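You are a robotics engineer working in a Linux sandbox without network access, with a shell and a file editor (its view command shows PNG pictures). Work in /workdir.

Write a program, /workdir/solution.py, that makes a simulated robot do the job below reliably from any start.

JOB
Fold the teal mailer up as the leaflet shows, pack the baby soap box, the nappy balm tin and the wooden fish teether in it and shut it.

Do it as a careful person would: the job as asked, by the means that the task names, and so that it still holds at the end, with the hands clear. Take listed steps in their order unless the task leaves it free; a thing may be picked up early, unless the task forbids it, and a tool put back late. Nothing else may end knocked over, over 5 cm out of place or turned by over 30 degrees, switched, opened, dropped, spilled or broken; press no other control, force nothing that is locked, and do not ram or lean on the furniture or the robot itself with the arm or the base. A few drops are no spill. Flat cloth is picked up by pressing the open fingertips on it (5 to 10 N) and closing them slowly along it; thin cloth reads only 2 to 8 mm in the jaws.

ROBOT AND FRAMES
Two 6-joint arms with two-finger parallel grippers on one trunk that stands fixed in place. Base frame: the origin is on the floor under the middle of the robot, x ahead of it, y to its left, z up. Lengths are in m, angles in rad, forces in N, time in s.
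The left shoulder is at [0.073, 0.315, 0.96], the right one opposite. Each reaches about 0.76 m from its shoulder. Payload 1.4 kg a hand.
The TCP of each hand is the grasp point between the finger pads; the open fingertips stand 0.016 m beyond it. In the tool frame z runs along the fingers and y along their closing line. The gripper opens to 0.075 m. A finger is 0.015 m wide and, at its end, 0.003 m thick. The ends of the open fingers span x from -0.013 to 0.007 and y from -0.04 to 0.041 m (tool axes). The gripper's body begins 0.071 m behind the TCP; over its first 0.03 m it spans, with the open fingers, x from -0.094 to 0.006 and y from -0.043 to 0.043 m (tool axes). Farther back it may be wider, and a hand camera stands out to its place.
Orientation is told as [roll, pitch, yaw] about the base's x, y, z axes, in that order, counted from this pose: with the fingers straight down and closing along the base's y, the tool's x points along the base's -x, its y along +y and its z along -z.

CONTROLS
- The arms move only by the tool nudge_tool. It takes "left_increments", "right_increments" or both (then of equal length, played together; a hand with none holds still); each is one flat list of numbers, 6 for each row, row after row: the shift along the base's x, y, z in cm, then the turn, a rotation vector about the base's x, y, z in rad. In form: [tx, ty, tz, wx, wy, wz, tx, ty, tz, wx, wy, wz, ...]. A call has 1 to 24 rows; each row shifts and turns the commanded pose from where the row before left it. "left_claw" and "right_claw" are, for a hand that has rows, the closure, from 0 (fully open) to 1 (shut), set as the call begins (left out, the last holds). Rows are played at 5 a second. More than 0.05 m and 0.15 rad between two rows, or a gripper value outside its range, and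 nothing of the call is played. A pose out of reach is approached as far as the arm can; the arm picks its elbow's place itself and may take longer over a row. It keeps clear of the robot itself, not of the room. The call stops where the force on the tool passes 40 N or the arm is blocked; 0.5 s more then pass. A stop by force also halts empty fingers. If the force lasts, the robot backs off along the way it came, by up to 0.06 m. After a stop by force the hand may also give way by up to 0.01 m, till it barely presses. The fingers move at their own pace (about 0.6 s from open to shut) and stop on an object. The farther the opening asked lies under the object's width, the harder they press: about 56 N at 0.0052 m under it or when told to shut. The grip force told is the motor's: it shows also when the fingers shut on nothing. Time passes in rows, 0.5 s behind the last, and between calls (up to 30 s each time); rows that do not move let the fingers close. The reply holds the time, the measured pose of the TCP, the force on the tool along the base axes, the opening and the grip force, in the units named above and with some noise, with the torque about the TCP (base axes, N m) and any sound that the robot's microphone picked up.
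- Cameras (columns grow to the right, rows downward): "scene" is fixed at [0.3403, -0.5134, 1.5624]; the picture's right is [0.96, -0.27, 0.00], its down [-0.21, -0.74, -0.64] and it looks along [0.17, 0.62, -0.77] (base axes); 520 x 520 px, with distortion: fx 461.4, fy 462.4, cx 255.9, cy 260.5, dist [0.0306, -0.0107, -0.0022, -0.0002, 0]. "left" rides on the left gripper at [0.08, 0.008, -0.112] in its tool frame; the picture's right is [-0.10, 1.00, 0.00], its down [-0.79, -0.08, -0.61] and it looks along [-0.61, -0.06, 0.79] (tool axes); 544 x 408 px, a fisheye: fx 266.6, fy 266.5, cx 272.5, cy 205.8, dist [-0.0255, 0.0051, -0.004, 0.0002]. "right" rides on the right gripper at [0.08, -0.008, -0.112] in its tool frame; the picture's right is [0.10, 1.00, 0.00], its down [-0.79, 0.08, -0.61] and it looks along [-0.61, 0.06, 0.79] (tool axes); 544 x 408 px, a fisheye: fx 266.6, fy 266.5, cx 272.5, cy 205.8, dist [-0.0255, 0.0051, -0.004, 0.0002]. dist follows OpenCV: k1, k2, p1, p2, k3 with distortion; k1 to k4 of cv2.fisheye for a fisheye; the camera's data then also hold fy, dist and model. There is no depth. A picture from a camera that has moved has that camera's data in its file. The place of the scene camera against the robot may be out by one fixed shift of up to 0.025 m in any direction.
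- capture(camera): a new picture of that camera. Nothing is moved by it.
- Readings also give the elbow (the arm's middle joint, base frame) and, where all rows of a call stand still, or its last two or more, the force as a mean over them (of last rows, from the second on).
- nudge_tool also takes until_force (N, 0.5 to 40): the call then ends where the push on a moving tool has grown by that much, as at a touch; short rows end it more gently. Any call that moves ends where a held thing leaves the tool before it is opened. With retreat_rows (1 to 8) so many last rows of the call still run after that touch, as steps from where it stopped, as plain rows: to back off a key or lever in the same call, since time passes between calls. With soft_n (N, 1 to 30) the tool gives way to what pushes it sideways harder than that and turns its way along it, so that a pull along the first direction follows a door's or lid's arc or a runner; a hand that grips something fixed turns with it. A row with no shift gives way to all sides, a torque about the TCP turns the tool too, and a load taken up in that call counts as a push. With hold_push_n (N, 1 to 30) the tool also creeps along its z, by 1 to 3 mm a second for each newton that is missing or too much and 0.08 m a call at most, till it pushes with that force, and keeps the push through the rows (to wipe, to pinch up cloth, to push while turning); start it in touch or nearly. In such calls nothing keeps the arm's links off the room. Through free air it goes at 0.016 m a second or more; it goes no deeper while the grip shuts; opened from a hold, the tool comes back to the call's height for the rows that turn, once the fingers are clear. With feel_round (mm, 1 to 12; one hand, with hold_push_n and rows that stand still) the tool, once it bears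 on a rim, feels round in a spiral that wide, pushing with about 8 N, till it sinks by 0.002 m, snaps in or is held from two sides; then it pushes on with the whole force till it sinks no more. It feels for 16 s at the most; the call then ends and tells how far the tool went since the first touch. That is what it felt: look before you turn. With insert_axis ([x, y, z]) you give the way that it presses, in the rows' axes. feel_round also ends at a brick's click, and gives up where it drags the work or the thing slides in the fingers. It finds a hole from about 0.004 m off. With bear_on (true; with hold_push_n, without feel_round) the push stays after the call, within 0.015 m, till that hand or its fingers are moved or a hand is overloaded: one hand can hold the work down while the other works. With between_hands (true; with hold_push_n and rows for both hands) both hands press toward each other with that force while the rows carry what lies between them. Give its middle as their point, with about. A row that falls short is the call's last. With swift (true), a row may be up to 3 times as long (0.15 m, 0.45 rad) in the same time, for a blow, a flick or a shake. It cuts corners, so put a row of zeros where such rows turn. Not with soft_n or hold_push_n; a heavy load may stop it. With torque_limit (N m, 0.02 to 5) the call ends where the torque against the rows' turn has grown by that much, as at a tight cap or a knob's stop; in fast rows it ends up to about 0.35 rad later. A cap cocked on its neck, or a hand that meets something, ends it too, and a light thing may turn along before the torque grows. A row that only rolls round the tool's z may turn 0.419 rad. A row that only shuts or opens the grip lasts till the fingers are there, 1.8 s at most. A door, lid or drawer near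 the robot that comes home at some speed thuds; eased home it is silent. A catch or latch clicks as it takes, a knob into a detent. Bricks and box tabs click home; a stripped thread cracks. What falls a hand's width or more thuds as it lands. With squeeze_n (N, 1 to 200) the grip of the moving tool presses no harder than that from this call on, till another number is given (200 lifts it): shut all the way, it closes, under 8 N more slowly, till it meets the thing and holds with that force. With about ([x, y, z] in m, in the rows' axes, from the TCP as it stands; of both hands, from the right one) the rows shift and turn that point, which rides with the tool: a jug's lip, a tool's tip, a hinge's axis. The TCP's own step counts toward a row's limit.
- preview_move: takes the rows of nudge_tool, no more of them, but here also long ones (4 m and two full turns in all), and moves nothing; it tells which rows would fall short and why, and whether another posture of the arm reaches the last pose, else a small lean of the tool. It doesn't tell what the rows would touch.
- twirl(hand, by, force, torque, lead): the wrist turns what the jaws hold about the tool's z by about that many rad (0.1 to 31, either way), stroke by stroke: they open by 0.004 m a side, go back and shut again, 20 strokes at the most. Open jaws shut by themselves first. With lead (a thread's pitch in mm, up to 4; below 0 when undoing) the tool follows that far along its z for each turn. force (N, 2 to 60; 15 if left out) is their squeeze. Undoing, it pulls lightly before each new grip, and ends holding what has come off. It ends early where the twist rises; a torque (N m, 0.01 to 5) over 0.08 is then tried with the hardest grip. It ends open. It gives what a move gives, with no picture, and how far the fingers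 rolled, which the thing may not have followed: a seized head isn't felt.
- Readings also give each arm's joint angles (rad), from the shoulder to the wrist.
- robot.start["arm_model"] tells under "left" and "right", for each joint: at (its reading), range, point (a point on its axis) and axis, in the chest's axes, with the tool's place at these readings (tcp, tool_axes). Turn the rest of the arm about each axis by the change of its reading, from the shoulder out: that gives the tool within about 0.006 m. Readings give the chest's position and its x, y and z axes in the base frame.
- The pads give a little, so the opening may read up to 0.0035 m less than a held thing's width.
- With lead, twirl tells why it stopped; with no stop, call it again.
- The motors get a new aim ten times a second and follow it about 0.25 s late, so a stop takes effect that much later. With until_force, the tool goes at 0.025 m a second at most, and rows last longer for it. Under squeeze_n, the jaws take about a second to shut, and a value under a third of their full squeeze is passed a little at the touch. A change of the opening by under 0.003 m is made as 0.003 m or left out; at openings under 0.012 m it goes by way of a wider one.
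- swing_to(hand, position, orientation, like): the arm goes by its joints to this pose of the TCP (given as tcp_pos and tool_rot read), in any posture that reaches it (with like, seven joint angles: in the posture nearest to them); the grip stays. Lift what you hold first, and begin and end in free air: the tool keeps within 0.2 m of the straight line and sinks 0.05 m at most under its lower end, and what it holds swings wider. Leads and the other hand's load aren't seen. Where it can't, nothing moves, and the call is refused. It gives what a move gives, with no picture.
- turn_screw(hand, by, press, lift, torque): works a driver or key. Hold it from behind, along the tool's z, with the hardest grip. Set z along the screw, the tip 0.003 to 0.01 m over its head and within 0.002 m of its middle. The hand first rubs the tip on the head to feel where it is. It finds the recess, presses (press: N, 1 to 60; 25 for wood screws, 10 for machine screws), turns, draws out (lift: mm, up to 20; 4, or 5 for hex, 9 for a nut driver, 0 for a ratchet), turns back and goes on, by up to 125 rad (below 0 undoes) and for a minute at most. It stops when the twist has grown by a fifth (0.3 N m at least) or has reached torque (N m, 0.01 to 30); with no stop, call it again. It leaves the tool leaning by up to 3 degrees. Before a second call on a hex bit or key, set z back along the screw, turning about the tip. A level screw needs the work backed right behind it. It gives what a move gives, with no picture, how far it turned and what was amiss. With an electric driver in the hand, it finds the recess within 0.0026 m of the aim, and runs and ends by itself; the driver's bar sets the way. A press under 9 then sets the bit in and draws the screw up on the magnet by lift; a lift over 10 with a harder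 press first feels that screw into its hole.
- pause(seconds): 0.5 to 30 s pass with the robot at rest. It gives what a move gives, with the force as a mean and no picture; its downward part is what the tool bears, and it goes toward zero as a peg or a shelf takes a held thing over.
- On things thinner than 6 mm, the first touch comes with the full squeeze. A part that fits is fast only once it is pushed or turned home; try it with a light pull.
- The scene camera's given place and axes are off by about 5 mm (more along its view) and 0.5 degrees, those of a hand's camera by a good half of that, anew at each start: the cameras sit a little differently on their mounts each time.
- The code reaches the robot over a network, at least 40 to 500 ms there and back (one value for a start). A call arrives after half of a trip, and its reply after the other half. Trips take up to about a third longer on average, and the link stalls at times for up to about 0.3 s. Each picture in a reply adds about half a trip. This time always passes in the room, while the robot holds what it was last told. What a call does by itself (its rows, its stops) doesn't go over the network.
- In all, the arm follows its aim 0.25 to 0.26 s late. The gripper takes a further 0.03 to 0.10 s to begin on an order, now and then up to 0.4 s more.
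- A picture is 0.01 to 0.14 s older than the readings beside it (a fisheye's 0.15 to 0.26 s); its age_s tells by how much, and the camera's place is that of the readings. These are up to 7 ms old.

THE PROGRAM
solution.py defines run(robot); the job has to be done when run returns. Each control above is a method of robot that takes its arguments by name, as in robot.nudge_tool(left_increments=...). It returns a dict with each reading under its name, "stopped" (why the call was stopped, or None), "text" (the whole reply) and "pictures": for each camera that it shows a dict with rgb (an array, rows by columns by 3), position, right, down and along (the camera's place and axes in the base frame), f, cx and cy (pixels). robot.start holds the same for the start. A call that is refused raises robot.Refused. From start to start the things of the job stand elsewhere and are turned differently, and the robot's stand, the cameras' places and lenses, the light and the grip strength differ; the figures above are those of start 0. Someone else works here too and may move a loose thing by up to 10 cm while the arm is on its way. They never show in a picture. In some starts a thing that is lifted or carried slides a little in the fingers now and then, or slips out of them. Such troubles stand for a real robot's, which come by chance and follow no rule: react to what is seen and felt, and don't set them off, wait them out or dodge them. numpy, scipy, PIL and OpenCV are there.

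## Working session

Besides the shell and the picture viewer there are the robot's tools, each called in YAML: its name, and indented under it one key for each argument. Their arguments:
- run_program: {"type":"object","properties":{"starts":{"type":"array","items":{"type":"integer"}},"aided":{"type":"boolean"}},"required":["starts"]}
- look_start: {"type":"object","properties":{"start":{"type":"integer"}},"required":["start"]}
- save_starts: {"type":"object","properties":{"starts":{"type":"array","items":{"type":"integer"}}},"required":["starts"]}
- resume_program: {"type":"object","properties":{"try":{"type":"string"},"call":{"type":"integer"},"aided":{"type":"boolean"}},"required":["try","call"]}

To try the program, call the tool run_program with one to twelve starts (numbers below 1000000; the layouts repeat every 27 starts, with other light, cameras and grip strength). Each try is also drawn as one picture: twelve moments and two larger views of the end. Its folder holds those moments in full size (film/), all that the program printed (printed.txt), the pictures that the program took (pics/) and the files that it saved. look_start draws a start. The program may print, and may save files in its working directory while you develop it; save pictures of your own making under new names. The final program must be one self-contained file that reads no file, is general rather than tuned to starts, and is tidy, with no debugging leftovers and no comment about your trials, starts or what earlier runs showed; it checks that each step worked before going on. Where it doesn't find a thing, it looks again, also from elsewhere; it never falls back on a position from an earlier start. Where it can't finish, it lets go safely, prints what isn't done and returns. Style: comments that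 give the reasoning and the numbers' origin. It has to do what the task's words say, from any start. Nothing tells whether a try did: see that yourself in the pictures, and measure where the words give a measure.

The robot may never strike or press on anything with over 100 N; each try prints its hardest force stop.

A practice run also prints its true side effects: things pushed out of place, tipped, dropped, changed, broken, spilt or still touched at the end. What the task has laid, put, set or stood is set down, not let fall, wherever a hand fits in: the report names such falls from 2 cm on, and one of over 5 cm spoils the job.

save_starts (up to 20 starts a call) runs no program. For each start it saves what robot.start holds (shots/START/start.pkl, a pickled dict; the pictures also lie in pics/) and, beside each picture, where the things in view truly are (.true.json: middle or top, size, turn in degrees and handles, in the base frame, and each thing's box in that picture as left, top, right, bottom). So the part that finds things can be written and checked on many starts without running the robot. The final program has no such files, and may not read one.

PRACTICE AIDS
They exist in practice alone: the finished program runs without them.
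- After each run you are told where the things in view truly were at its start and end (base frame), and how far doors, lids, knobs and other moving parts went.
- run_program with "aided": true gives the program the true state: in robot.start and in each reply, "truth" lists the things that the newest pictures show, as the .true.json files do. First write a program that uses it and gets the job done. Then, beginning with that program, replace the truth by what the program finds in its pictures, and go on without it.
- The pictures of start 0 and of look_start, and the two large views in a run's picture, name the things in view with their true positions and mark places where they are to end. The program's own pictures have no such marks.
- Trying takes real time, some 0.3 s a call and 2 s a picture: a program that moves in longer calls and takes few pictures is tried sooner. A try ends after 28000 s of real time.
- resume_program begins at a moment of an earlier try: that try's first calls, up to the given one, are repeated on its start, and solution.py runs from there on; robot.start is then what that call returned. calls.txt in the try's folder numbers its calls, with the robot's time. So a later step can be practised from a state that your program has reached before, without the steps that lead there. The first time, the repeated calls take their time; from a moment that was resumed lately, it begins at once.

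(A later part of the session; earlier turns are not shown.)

View /workdir/v/s0.png

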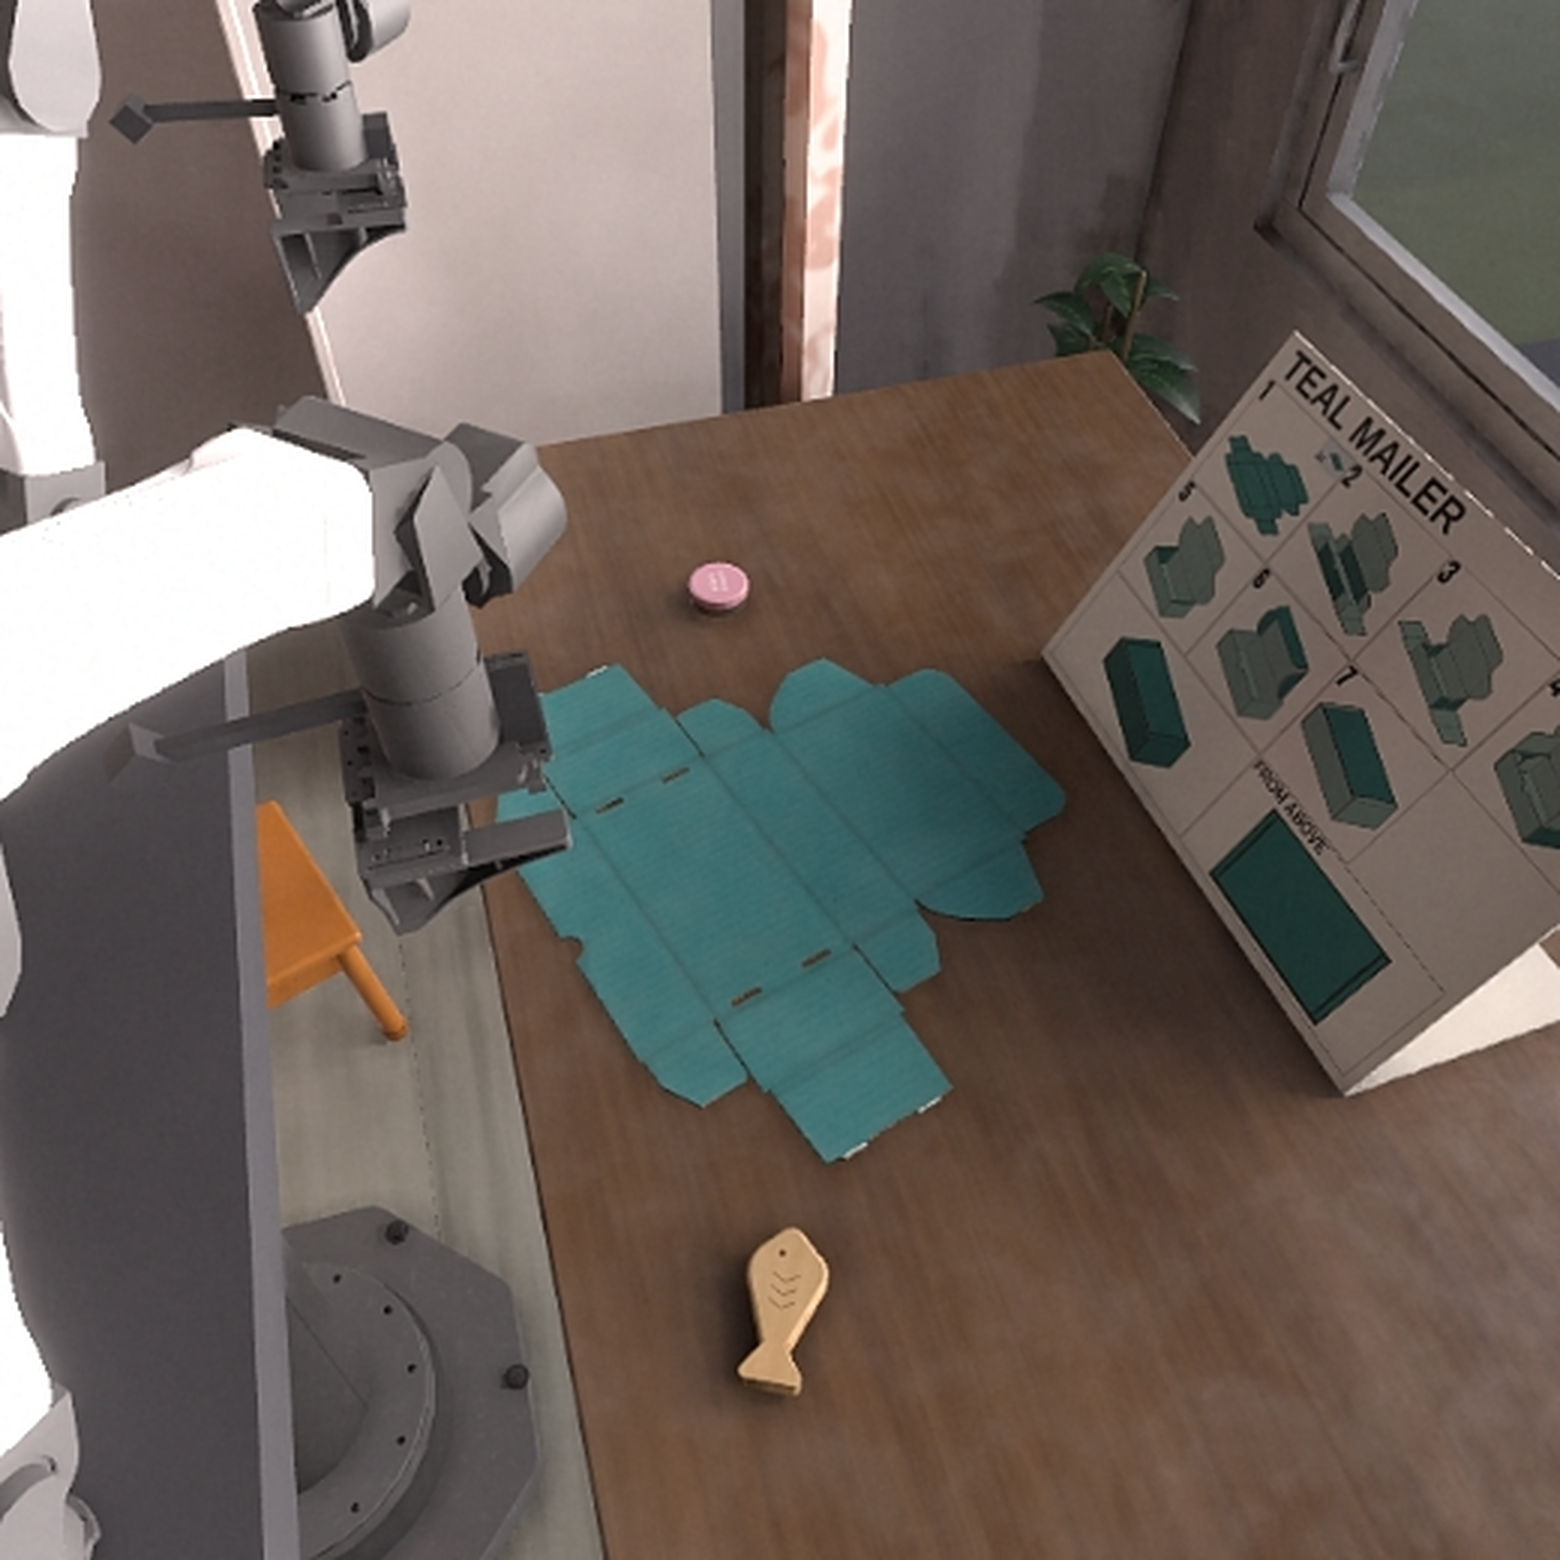

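View /workdir/v/scenes0.png

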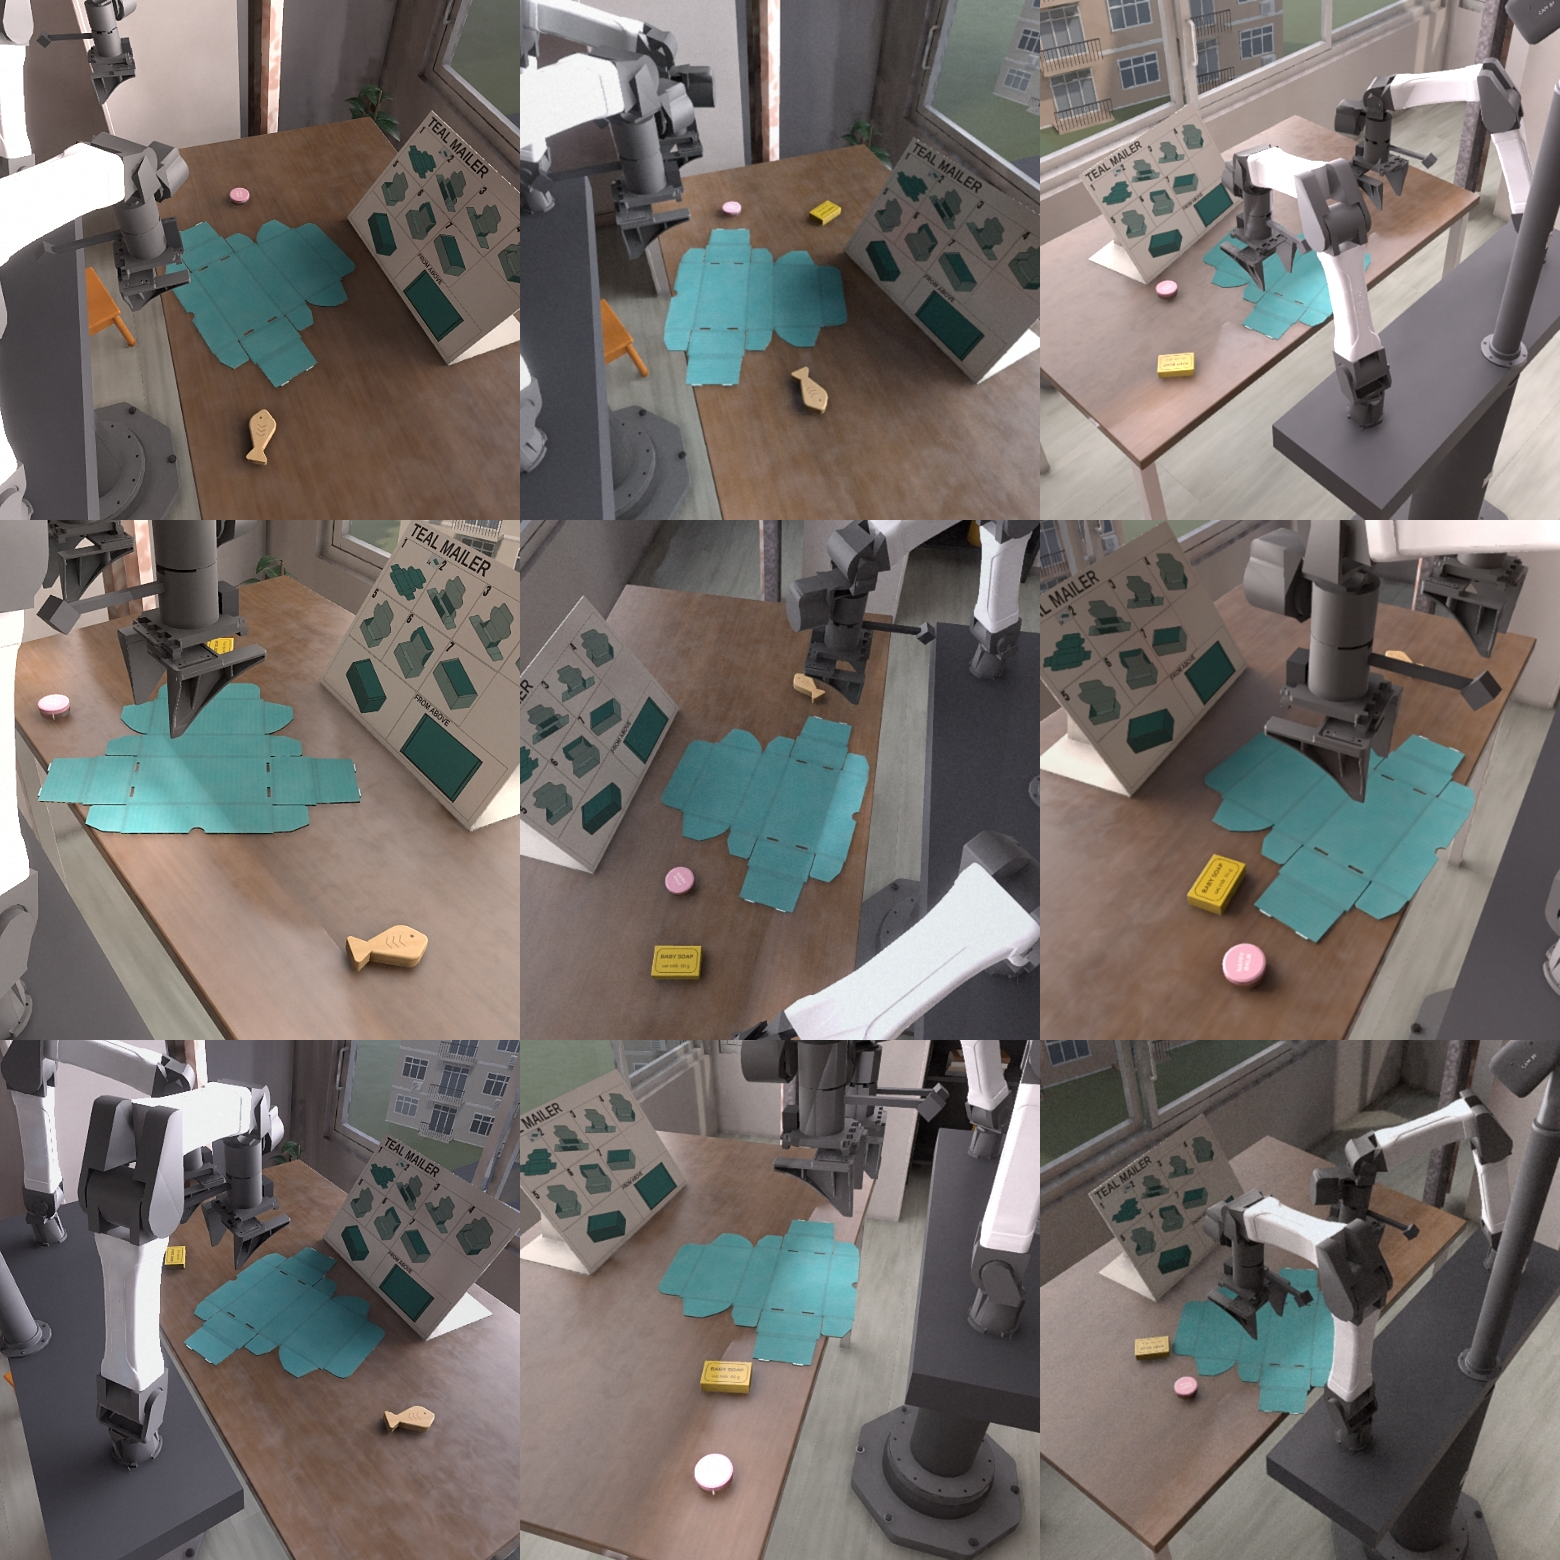

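View /workdir/v/scenes1.png

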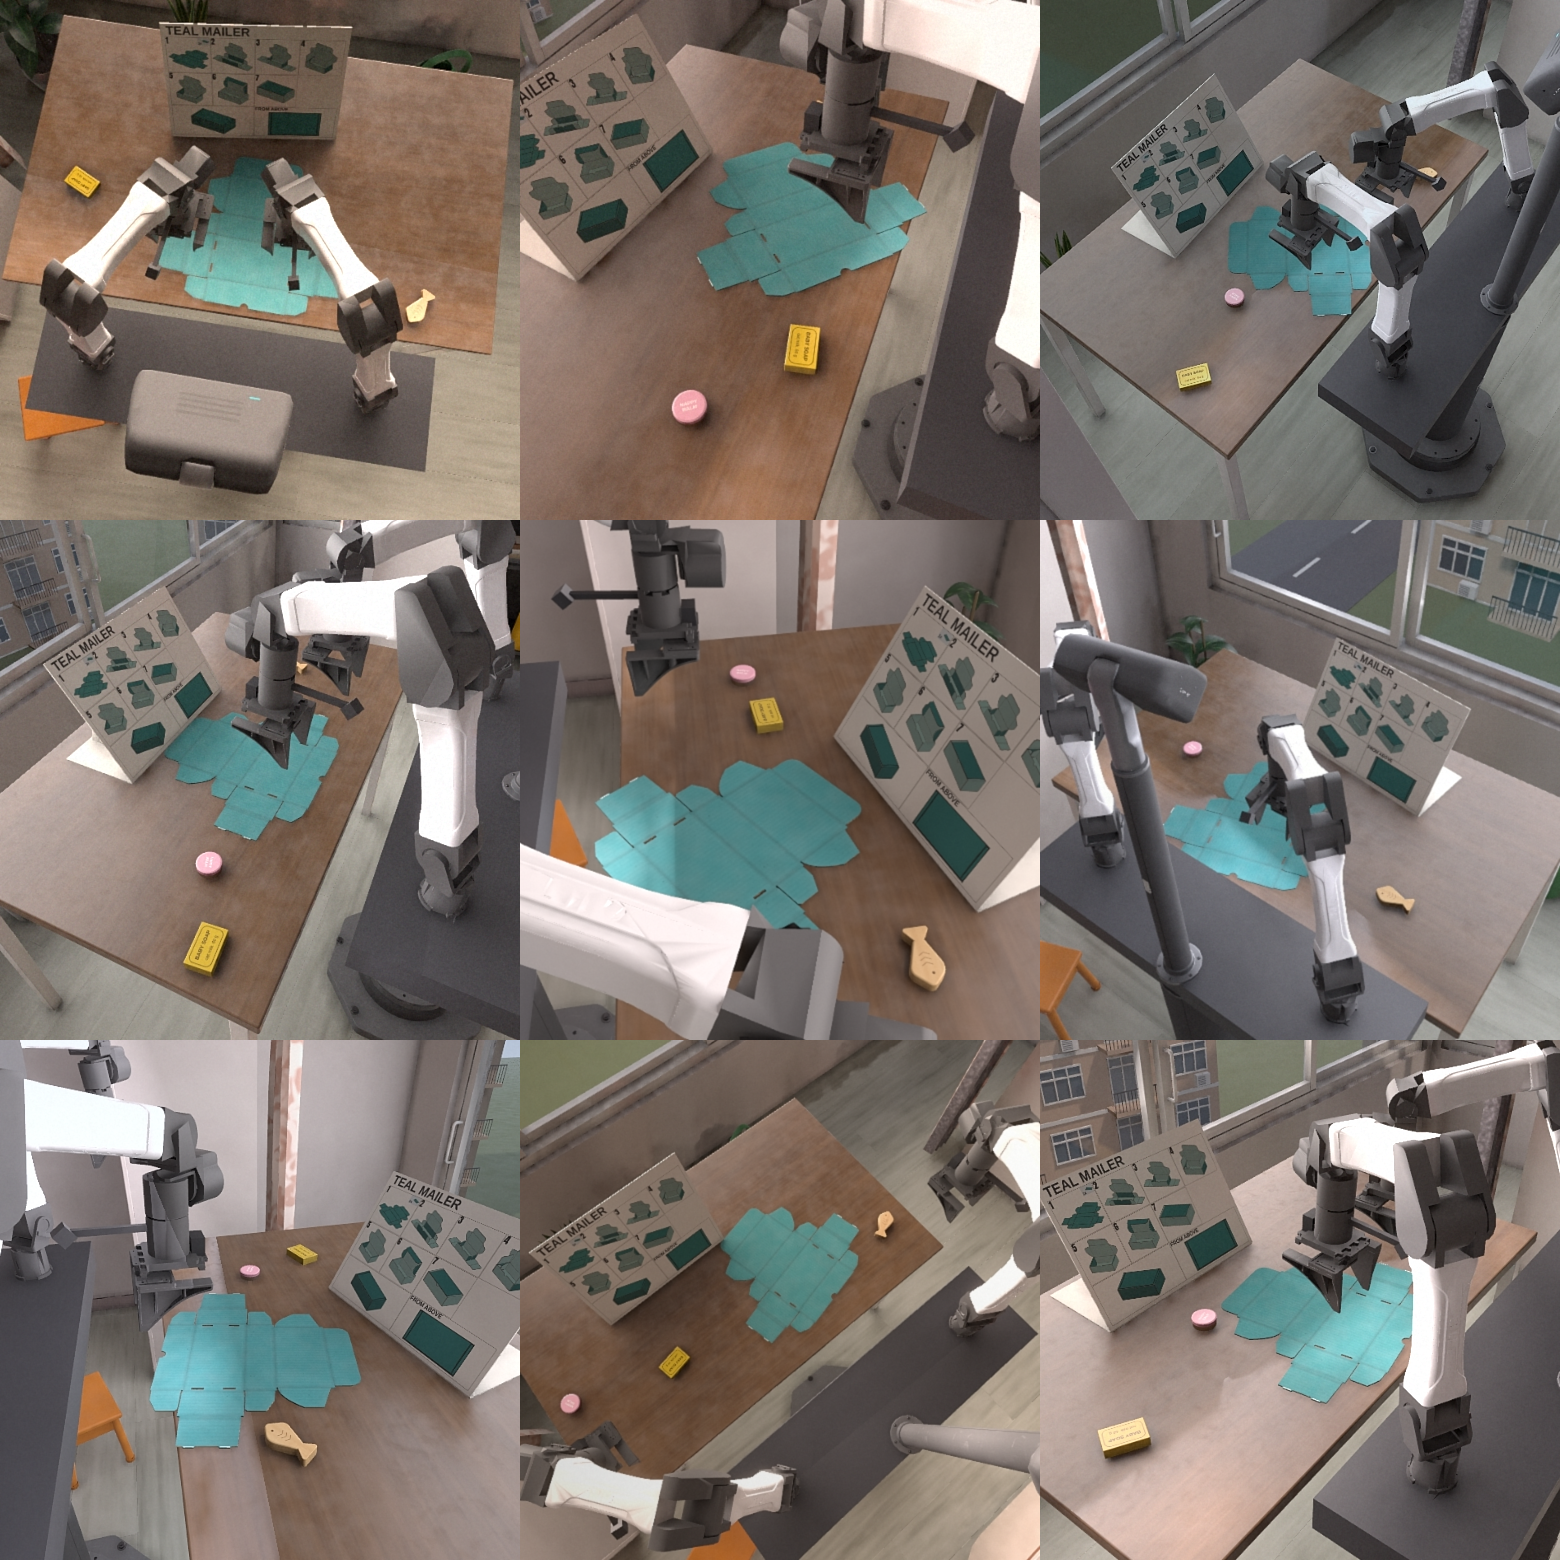

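View /workdir/v/scenes2.png

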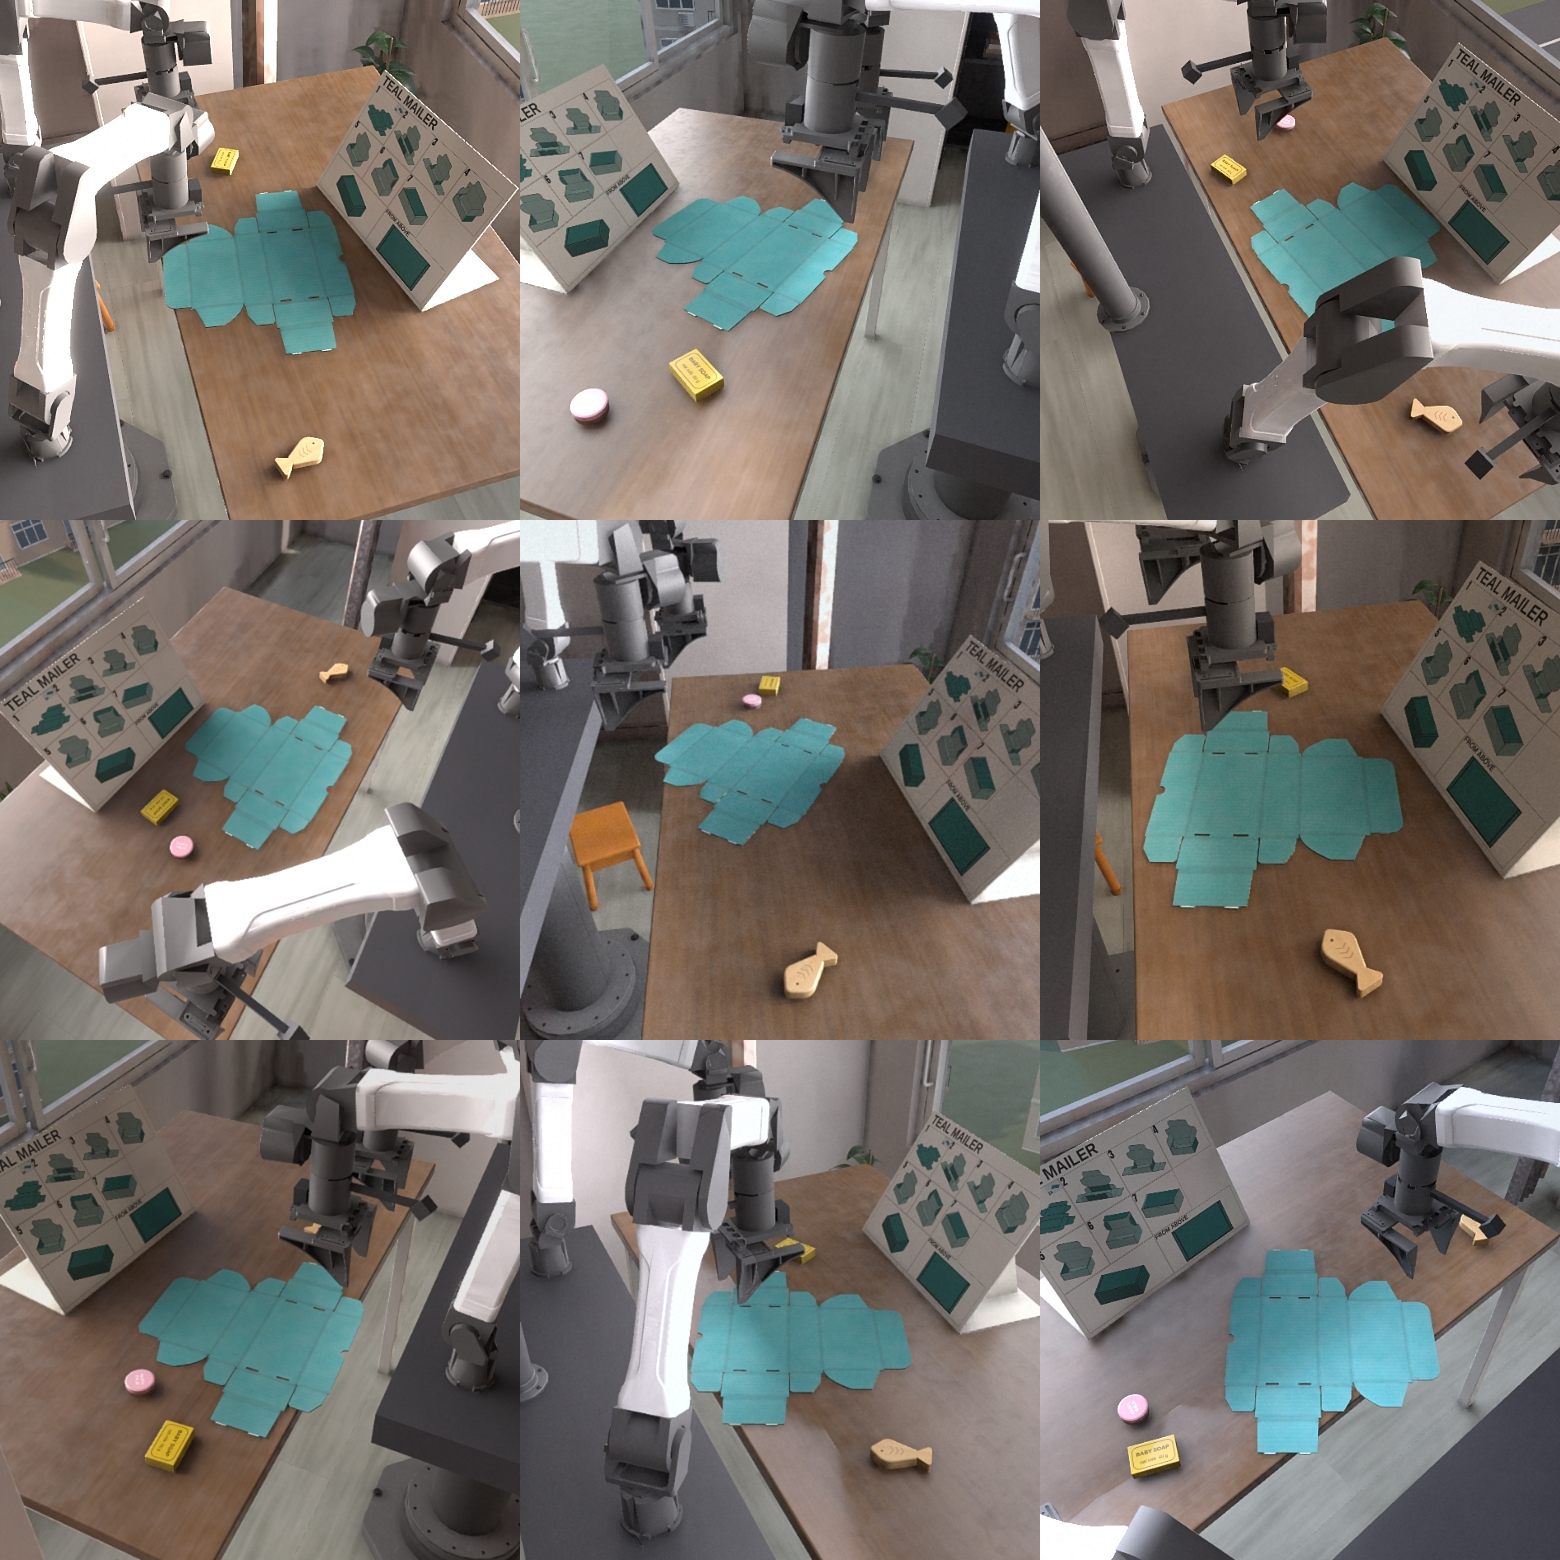

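```bash
cd /workdir && python3 -c "
import json,numpy as np
np.set_printoptions(suppress=True,precision=4)
acc={}
for i in range(27):
    d={}
    for c in ['scene','right','left']:
        for t in json.load(open(f'shots/{i}/pics/000_{c}.true.json'))['things']:
            d[t['name']]=t
    m=d['teal mailer']; c=np.array(m['centre']); 
    fw=d['teal mailer front wall']; bw=d.get('teal mailer back wall')
    a=np.radians(m['yaw']); u=np.array([np.cos(a),np.sin(a),0]); v=np.array([-np.sin(a),np.cos(a),0])
    R=np.array([u,v,[0,0,1]])
    for k,t in d.items():
        if k.startswith('teal'):
            e=acc.setdefault(k,{})
            for f in ('centre','pivot','top'):
                if f in t: e.setdefault(f,[]).append(R@(np.array(t[f])-c))
            if 'axis' in t: e.setdefault('axis',[]).append(R@np.array(t['axis'])); e['so']=[t['shut_open']]
            if 'handles' in t: e.setdefault('h',[]).append(R@(np.array(t['handles'][0])-c))
for k,e in acc.items():
    print(k,len(list(e.values())[0]),{f:np.mean(x,0) for f,x in e.items()})
"
```

```text
Traceback (most recent call last):
  File "<string>", line 11, in <module>
    fw=d['teal mailer front wall']; bw=d.get('teal mailer back wall')
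       ~^^^^^^^^^^^^^^^^^^^^^^^^^^
KeyError: 'teal mailer front wall'
```

```bash
cd /workdir && python3 -c "
import json,numpy as np
np.set_printoptions(suppress=True,precision=4)
acc={}
for i in range(27):
    d={}
    for c in ['scene','right','left']:
        for t in json.load(open(f'shots/{i}/pics/000_{c}.true.json'))['things']:
            d[t['name']]=t
    m=d['teal mailer']; c=np.array(m['centre']); 
    a=np.radians(m['yaw']); u=np.array([np.cos(a),np.sin(a),0]); v=np.array([-np.sin(a),np.cos(a),0])
    R=np.array([u,v,[0,0,1]])
    for k,t in d.items():
        if k.startswith('teal'):
            e=acc.setdefault(k,{})
            for f in ('centre','pivot','top'):
                if f in t: e.setdefault(f,[]).append(R@(np.array(t[f])-c))
            if 'axis' in t: e.setdefault('axis',[]).append(R@np.array(t['axis'])); e['so']=[t['shut_open']]
            if 'handles' in t: e.setdefault('h',[]).append(R@(np.array(t['handles'][0])-c))
for k,e in acc.items():
    print(k,len(list(e.values())[0]),{f:np.mean(x,0).tolist() if f=='so' else np.round(np.mean(x,0),4).tolist() for f,x in e.items()})
"
cat > tools/cam.py <<'E'
import numpy as np, cv2
def project(p,P):
    P=np.asarray(P,float); d=P-np.asarray(p['position'])
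    x=d@np.asarray(p['right']); y=d@np.asarray(p['down']); z=d@np.asarray(p['along'])
    k=p['dist']
    if p['model']=='fisheye':
        r=np.hypot(x,y); th=np.arctan2(r,z); t2=th*th
        s=th*(1+t2*(k[0]+t2*(k[1]+t2*(k[2]+t2*k[3]))))/np.maximum(r,1e-9)
        u,v=x*s,y*s
    else:
        z=np.maximum(z,1e-3);a,b=x/z,y/z; r2=a*a+b*b; g=1+r2*(k[0]+r2*(k[1]+r2*k[4]))
        u=a*g+2*k[2]*a*b+k[3]*(r2+2*a*a); v=b*g+k[2]*(r2+2*b*b)+2*k[3]*a*b
    return np.stack([p['f']*u+p['cx'],p['fy']*v+p['cy']],-1)
def ray(p,uv):
    uv=np.asarray(uv,float).reshape(-1,1,2)
    K=np.array([[p['f'],0,p['cx']],[0,p['fy'],p['cy']],[0,0,1]])
    if p['model']=='fisheye': n=cv2.fisheye.undistortPoints(uv,K,np.asarray(p['dist'],float))
    else: n=cv2.undistortPoints(uv,K,np.asarray(p['dist'],float))
    n=n.reshape(-1,2)
    d=n[:,:1]*np.asarray(p['right'])+n[:,1:]*np.asarray(p['down'])+np.asarray(p['along'])
    return d/np.linalg.norm(d,axis=1,keepdims=True)
def onplane(p,uv,z):
    d=ray(p,uv); o=np.asarray(p['position']); return o+d*((z-o[2])/d[:,2:])
def ortho(p,o,u,v,w,h,res):
    a,b=np.meshgrid(np.arange(w)*res,np.arange(h)*res)
    P=np.asarray(o)+a[...,None]*np.asarray(u)+b[...,None]*np.asarray(v)
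    m=project(p,P).astype(np.float32)
    return cv2.remap(np.ascontiguousarray(p['rgb']),m[...,0],m[...,1],cv2.INTER_CUBIC)
E
python3 -c "
import pickle,cv2,numpy as np
from PIL import Image
outs=[]
for i,q in ((17,[(1001-1040+40,118),(1191-1040,85),(1253-1040,205),(1111-1040,290)]),):
    pass
W=Image.new('RGB',(1800,900))
im=Image.open('shots/17/pics/000_scene.png').crop((0,70,230,300)).resize((900,900),Image.LANCZOS); W.paste(im,(0,0))
im=Image.open('shots/3/pics/000_scene.png').crop((290,0,520,230)).resize((900,900),Image.LANCZOS); W.paste(im,(900,0))
W.save('v/a.png')
"
```

```text
teal mailer 27 {'centre': [0.0, 0.0, 0.0]}
teal mailer inside 27 {'top': [-0.0001, 0.004, 0.002]}
teal mailer front wall 24 {'centre': [-0.0, -0.0826, 0.0], 'pivot': [0.0001, -0.054, 0.0], 'axis': [-0.9994, -0.0009, 0.0], 'so': [90.0, 0.0]}
teal mailer right front ear 23 {'centre': [0.1237, -0.0816, 0.0], 'pivot': [0.0998, -0.0837, 0.0], 'axis': [0.0006, -0.9996, 0.0], 'so': [90.0, 0.0], 'h': [0.1417, -0.0777, 0.0]}
teal mailer left front ear 23 {'centre': [-0.1237, -0.0815, 0.0], 'pivot': [-0.0999, -0.0837, 0.0], 'axis': [-0.0007, 0.9995, 0.0], 'so': [90.0, 0.0], 'h': [-0.1419, -0.0776, 0.0]}
teal mailer right outer wall 24 {'centre': [0.1325, 0.0002, 0.0], 'pivot': [0.1033, 0.0, 0.0], 'axis': [0.0009, -0.9993, 0.0], 'so': [90.0, 0.0]}
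teal mailer right wall top 23 {'centre': [0.1647, 0.0002, 0.0], 'pivot': [0.1614, 0.0001, 0.0], 'axis': [0.0008, -0.9991, 0.0], 'so': [90.0, 0.0]}
teal mailer left outer wall 24 {'centre': [-0.1326, -0.0001, 0.0], 'pivot': [-0.1034, 0.0, 0.0], 'axis': [-0.0005, 0.9995, 0.0], 'so': [90.0, 0.0]}
teal mailer right inner wall 21 {'centre': [0.1967, 0.0001, 0.0], 'pivot': [0.1681, 0.0001, 0.0], 'axis': [0.0009, -0.9993, 0.0], 'so': [90.0, 0.0], 'h': [0.2175, 0.0001, 0.0]}
teal mailer left wall top 20 {'centre': [-0.1649, 0.0, 0.0], 'pivot': [-0.1614, -0.0001, 0.0], 'axis': [-0.0002, 0.9999, 0.0], 'so': [90.0, 0.0]}
teal mailer back wall 20 {'centre': [-0.0001, 0.0833, 0.0], 'pivot': [-0.0001, 0.054, 0.0], 'axis': [0.9995, 0.002, 0.0], 'so': [90.0, 0.0]}
teal mailer right back ear 22 {'centre': [0.1236, 0.0818, 0.0], 'pivot': [0.0998, 0.0839, 0.0], 'axis': [0.001, -0.9995, 0.0], 'so': [90.0, 0.0], 'h': [0.1419, 0.0779, 0.0]}
teal mailer left inner wall 20 {'centre': [-0.1968, 0.0001, 0.0], 'pivot': [-0.1682, -0.0, 0.0], 'axis': [-0.0008, 0.9999, 0.0], 'so': [90.0, 0.0], 'h': [-0.2175, 0.0, 0.0]}
teal mailer left back ear 13 {'centre': [-0.1238, 0.0817, 0.0], 'pivot': [-0.1001, 0.0839, 0.0], 'axis': [0.0006, 0.9996, 0.0], 'so': [90.0, 0.0], 'h': [-0.1422, 0.0778, 0.0]}
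teal mailer left lid wing 8 {'centre': [-0.1136, 0.1648, 0.0], 'pivot': [-0.0925, 0.1631, 0.0], 'axis': [-0.001, 0.9993, 0.0], 'so': [90.0, 0.0], 'h': [-0.1335, 0.1759, 0.0]}
teal mailer lid 11 {'centre': [-0.0002, 0.1643, 0.0], 'pivot': [0.0001, 0.1119, 0.0], 'axis': [0.9993, 0.0016, 0.0], 'so': [90.0, 0.0]}
teal mailer tuck flap 6 {'centre': [-0.0001, 0.2424, 0.0], 'pivot': [0.0001, 0.2166, 0.0], 'axis': [1.0004, -0.0004, 0.0], 'so': [90.0, 0.0], 'h': [0.0, 0.2597, 0.0]}
teal mailer right lid wing 10 {'centre': [0.1131, 0.1652, 0.0], 'pivot': [0.0918, 0.1629, 0.0], 'axis': [0.0028, -0.9992, 0.0], 'so': [90.0, 0.0], 'h': [0.1329, 0.1763, 0.0]}
```

View /workdir/v/a.png

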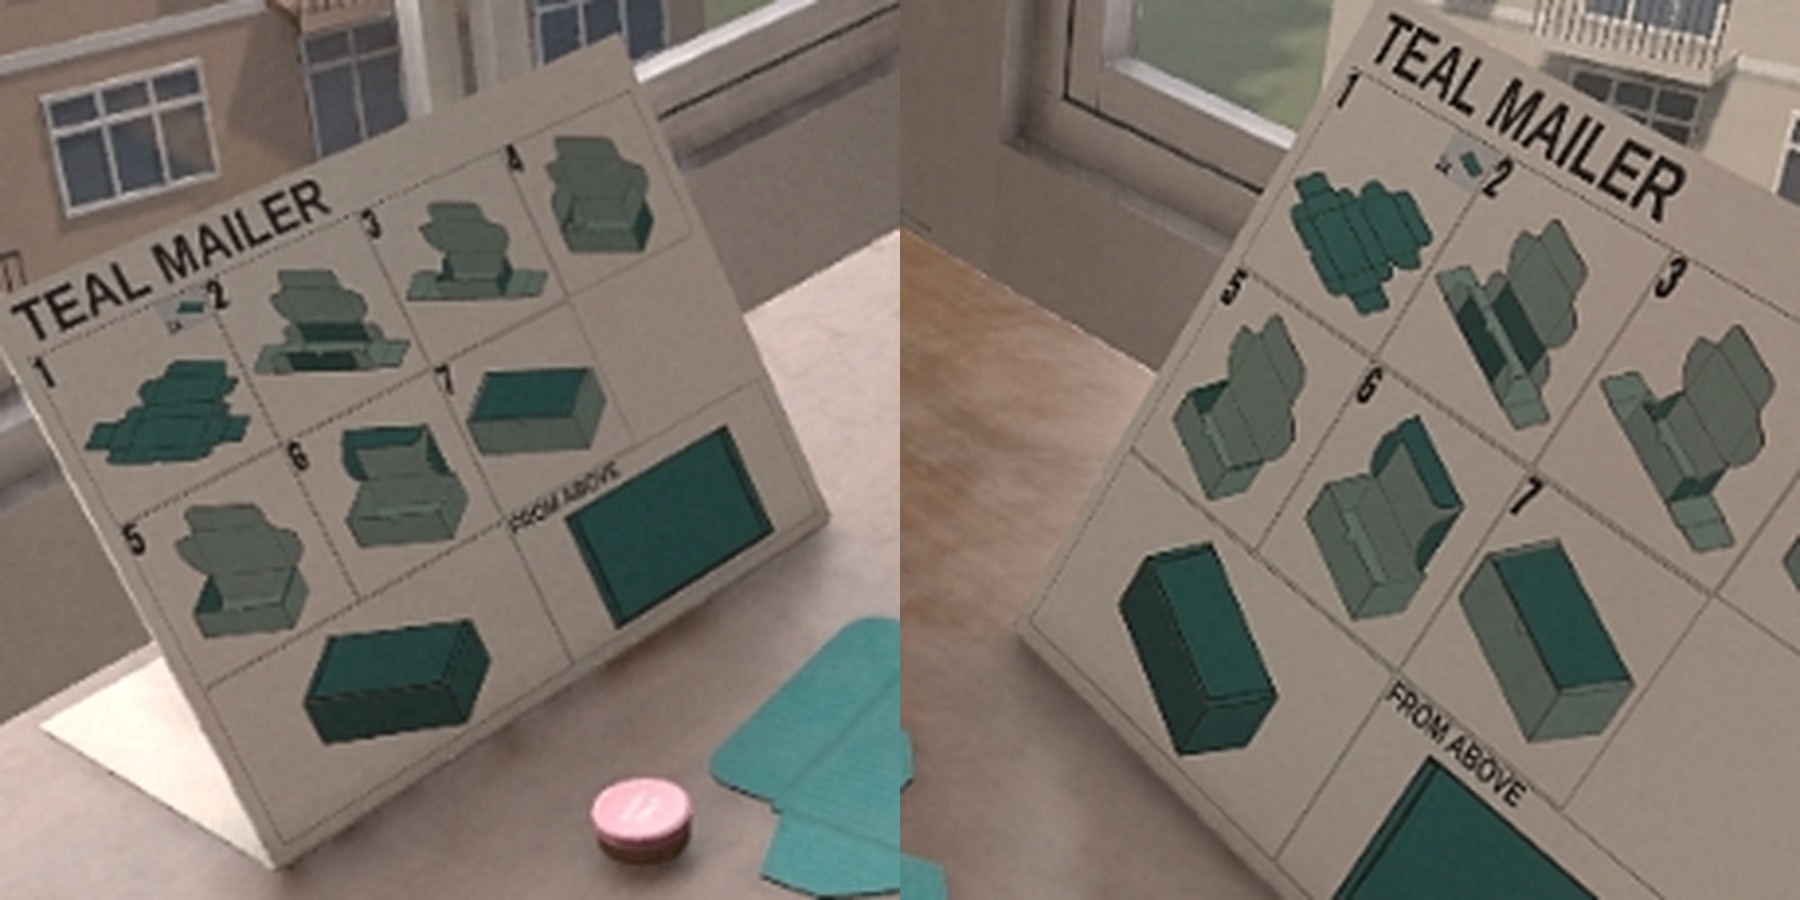

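```bash
cd /workdir && cat > solution.py <<'E'
import numpy as np, time, pickle
def show(tag,r,t0):
    print(tag, 'wall %.2f'%(time.time()-t0), 't',r['time_s'], r['right_tcp_pos'], r['right_tool_rot'], r['right_wrist_force'], r['right_opening'], r['stopped'], list(r.get('pictures',{}).keys()))
def run(robot):
    print([k for k in robot.start.keys()], dir(robot))
    t0=time.time()
    r=robot.nudge_tool(right_increments=[0,0,0,0,0,0]*2); show('still',r,t0); print(r['text']); print(list(r.keys()))
    for i in range(2):
        t0=time.time(); r=robot.nudge_tool(right_increments=[0,0,0,0,0,0]*2); show('still',r,t0)
    t0=time.time(); r=robot.nudge_tool(right_increments=[2,0,0,0,0,0]*5); show('x+10',r,t0)
    t0=time.time(); r=robot.pause(seconds=0.5); show('pause',r,t0)
    t0=time.time(); r=robot.capture(camera='right'); print(time.time()-t0, list(r.keys())); print(r['text'])
    for i in range(6):
        t0=time.time(); r=robot.nudge_tool(right_increments=[0.2,0,0,0,0,0]); show('x+.2',r,t0)
    for i in range(6):
        t0=time.time(); r=robot.nudge_tool(right_increments=[-0.2,0,0,0,0,0]); show('x-.2',r,t0)
    t0=time.time(); r=robot.nudge_tool(right_increments=[1,0.7,-2,0,0,0]*8,right_claw=1); show('down',r,t0)
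    t0=time.time(); r=robot.nudge_tool(right_increments=[0,0,-0.5,0,0,0]*20,until_force=6); show('touch',r,t0); print(r['text'])
    for i in range(6):
        t0=time.time(); r=robot.nudge_tool(right_increments=[0,0,-0.3,0,0,0]); show('z-.3',r,t0)
    r=robot.capture(camera='scene'); print(r['text'])
    r=robot.capture(camera='right')
    print(r.get('truth'))
    t0=time.time(); r=robot.preview_move(right_increments=[0,0,10,0,0,0, 40,0,0,0,0,0]); print(time.time()-t0,r)
    t0=time.time(); r=robot.nudge_tool(right_increments=[0,0,2,0,0,0]*8); show('up',r,t0)
E
```

```text
(no output)
```

run_program:
  starts: [0]
  aided: true

```text
start 0: the program ran to its end; ended at 27 s after 30 calls; force stops 0; side effects: none; picture: runs/003_start0/film.png
truly, at the start (base frame, m): teal mailer middle [0.458, 0.062, 0.741], turned -74.0 degrees; baby soap box middle [0.396, 0.491, 0.749], turned 87.0 degrees; teal mailer inside top [0.462, 0.063, 0.743], turned -74.0 degrees; nappy balm tin middle [0.54, 0.346, 0.749], turned -96.0 degrees; wooden fish teether middle [0.424, -0.245, 0.749], turned 64.0 degrees; teal mailer front wall middle [0.379, 0.038, 0.741], turned to 0.0 degrees (shut 90.0, open 0.0); teal mailer right front ear middle [0.415, -0.08, 0.741], turned to -0.0 degrees (shut 90.0, open 0.0); teal mailer left front ear middle [0.345, 0.157, 0.741], turned to -0.0 degrees (shut 90.0, open 0.0); teal mailer right outer wall middle [0.496, -0.065, 0.741], turned to -0.0 degrees (shut 90.0, open 0.0); teal mailer right wall top middle [0.505, -0.096, 0.741], turned to 0.0 degrees (shut 90.0, open 0.0); teal mailer left outer wall middle [0.421, 0.189, 0.741], turned to -0.0 degrees (shut 90.0, open 0.0); teal mailer right inner wall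 middle [0.514, -0.127, 0.741], turned to 0.0 degrees (shut 90.0, open 0.0); teal mailer left wall top middle [0.412, 0.22, 0.741], turned to 0.0 degrees (shut 90.0, open 0.0); teal mailer back wall middle [0.538, 0.085, 0.741], turned to -0.0 degrees (shut 90.0, open 0.0); teal mailer right back ear middle [0.571, -0.034, 0.741], turned to 0.0 degrees (shut 90.0, open 0.0); teal mailer left inner wall middle [0.403, 0.25, 0.741], turned to 0.0 degrees (shut 90.0, open 0.0)
truly, at the end (base frame, m): teal mailer middle [0.458, 0.062, 0.741], turned -74.0 degrees; baby soap box middle [0.396, 0.491, 0.749], turned 87.0 degrees; teal mailer inside top [0.462, 0.063, 0.743], turned -74.0 degrees; nappy balm tin middle [0.54, 0.346, 0.749], turned -96.0 degrees; wooden fish teether middle [0.424, -0.245, 0.749], turned 64.0 degrees; teal mailer front wall middle [0.379, 0.038, 0.741], turned to 0.0 degrees (shut 90.0, open 0.0); teal mailer right outer wall middle [0.496, -0.065, 0.741], turned to -0.0 degrees (shut 90.0, open 0.0); teal mailer right front ear middle [0.415, -0.08, 0.741], turned to -0.0 degrees (shut 90.0, open 0.0); teal mailer back wall middle [0.538, 0.085, 0.741], turned to -0.0 degrees (shut 90.0, open 0.0); teal mailer right wall top middle [0.505, -0.096, 0.741], turned to 0.0 degrees (shut 90.0, open 0.0); teal mailer right back ear middle [0.571, -0.034, 0.741], turned to 0.0 degrees (shut 90.0, open 0.0); teal mailer right inner wall middle [0.514, -0.127, 0.741], turned to 0.0 degrees (shut 90.0, open 0.0); teal mailer left front ear middle [0.345, 0.157, 0.741], turned to -0.0 degrees (shut 90.0, open 0.0); teal mailer left outer wall middle [0.421, 0.189, 0.741], turned to -0.0 degrees (shut 90.0, open 0.0); teal mailer left back ear middle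 [0.502, 0.203, 0.741], turned to 0.0 degrees (shut 90.0, open 0.0); teal mailer lid middle [0.616, 0.108, 0.741], turned to -0.0 degrees (shut 90.0, open 0.0)
truly, parts that move: teal mailer front wall turns from 90 (shut) to 0 (open) degrees: 0 at the start, 0 to 0 on the way, 0 at the end; teal mailer right front ear turns from 90 (shut) to 0 (open) degrees: -0 at the start, -0 to -0 on the way, -0 at the end; teal mailer left front ear turns from 90 (shut) to 0 (open) degrees: -0 at the start, -0 to -0 on the way, -0 at the end; teal mailer right outer wall turns from 90 (shut) to 0 (open) degrees: -0 at the start, -0 to -0 on the way, -0 at the end; teal mailer right wall top turns from 90 (shut) to 0 (open) degrees: 0 at the start, 0 to 0 on the way, 0 at the end; teal mailer left outer wall turns from 90 (shut) to 0 (open) degrees: -0 at the start, -0 to -0 on the way, -0 at the end; teal mailer right inner wall turns from 90 (shut) to 0 (open) degrees: 0 at the start, 0 to 0 on the way, 0 at the end; teal mailer left wall top turns from 90 (shut) to 0 (open) degrees: 0 at the start, 0 to 0 on the way, 0 at the end
teether', 'centre': [0.424, -0.245, 0.749], 'size': [0.088, 0.046, 0.018], 'yaw': 64.0, 'tilt': 0, 'foot_top_z': [0.74, 0.758]}, {'name': 'teal mailer front wall', 'centre': [0.379, 0.038, 0.741], 'moves': 'turns', 'axis': [-0.28, 0.96, 0.0], 'pivot': [0.406, 0.046, 0.741], 'now': 0.0, 'shut_open': [90.0, 0.0]}, {'name': 'teal mailer right front ear', 'centre': [0.415, -0.08, 0.741], 'handles': [[0.424, -0.096, 0.741]], 'moves': 'turns', 'axis': [-0.96, -0.28, 0.0], 'pivot': [0.406, -0.058, 0.741], 'now': -0.0, 'shut_open': [90.0, 0.0]}, {'name': 'teal mailer right outer wall', 'centre': [0.496, -0.065, 0.741], 'moves': 'turns', 'axis': [-0.96, -0.28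, 0.0], 'pivot': [0.487, -0.037, 0.741], 'now': -0.0, 'shut_open': [90.0, 0.0]}, {'name': 'teal mailer back wall', 'centre': [0.538, 0.085, 0.741], 'moves': 'turns', 'axis': [0.28, -0.96, 0.0], 'pivot': [0.51, 0.077, 0.741], 'now': -0.0, 'shut_open': [90.0, 0.0]}, {'name': 'teal mailer right wall top', 'centre': [0.505, -0.096, 0.741], 'moves': 'turns', 'axis': [-0.96, -0.28, 0.0], 'pivot': [0.504, -0.093, 0.741], 'now': 0.0, 'shut_open': [90.0, 0.0]}, {'name': 'teal mailer right back ear', 'centre': [0.571, -0.034, 0.741], 'handles': [[0.573, -0.052, 0.741]], 'moves': 'turns', 'axis': [-0.96, -0.28, 0.0], 'pivot': [0.567, -0.01, 0.741], 'now': 0.0, 'shut_open': [90.0, 0.0]}, {'name': 'teal mailer right inner wall', 'centre': [0.514, -0.127, 0.741], 'handles': [[0.52, -0.147, 0.741]], 'moves': 'turns', 'axis': [-0.96, -0.28, 0.0], 'pivot': [0.506, -0.1, 0.741], 'now': 0.0, 'shut_open': [90.0, 0.0]}, {'name': 'teal mailer left front ear', 'centre': [0.345, 0.157, 0.741], 'handles': [[0.344, 0.176, 0.741]], 'moves': 'turns', 'axis': [0.96, 0.28, 0.0], 'pivot': [0.35, 0.134, 0.741], 'now': -0.0, 'shut_open': [90.0, 0.0]}, {'name': 'teal mailer left outer wall', 'centre': [0.421, 0.189, 0.741], 'moves': 'turns', 'axis': [0.96, 0.28, 0.0], 'pivot': [0.429, 0.161, 0.741], 'now': -0.0, 'shut_open': [90.0, 0.0]}, {'name': 'teal mailer left back ear', 'centre': [0.502, 0.203, 0.741], 'handles': [[0.493, 0.22, 0.741]], 'moves': 'turns', 'axis': [0.96, 0.28, 0.0], 'pivot': [0.51, 0.181, 0.741], 'now': 0.0, 'shut_open': [90.0, 0.0]}, {'name': 'teal mailer lid', 'centre': [0.616, 0.108, 0.741], 'moves': 'turns', 'axis': [0.28, -0.96, 0.0], 'pivot': [0.566, 0.093, 0.741], 'now': -0.0, 'shut_open': [90.0, 0.0]}], 'pictures': {}}
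up wall 0.43 t 27.4 [0.4379, 0.0132, 0.827] [-0.003, -0.007, 0.002] [-1.6, -1.6, 1.1] 0.0 None []
```

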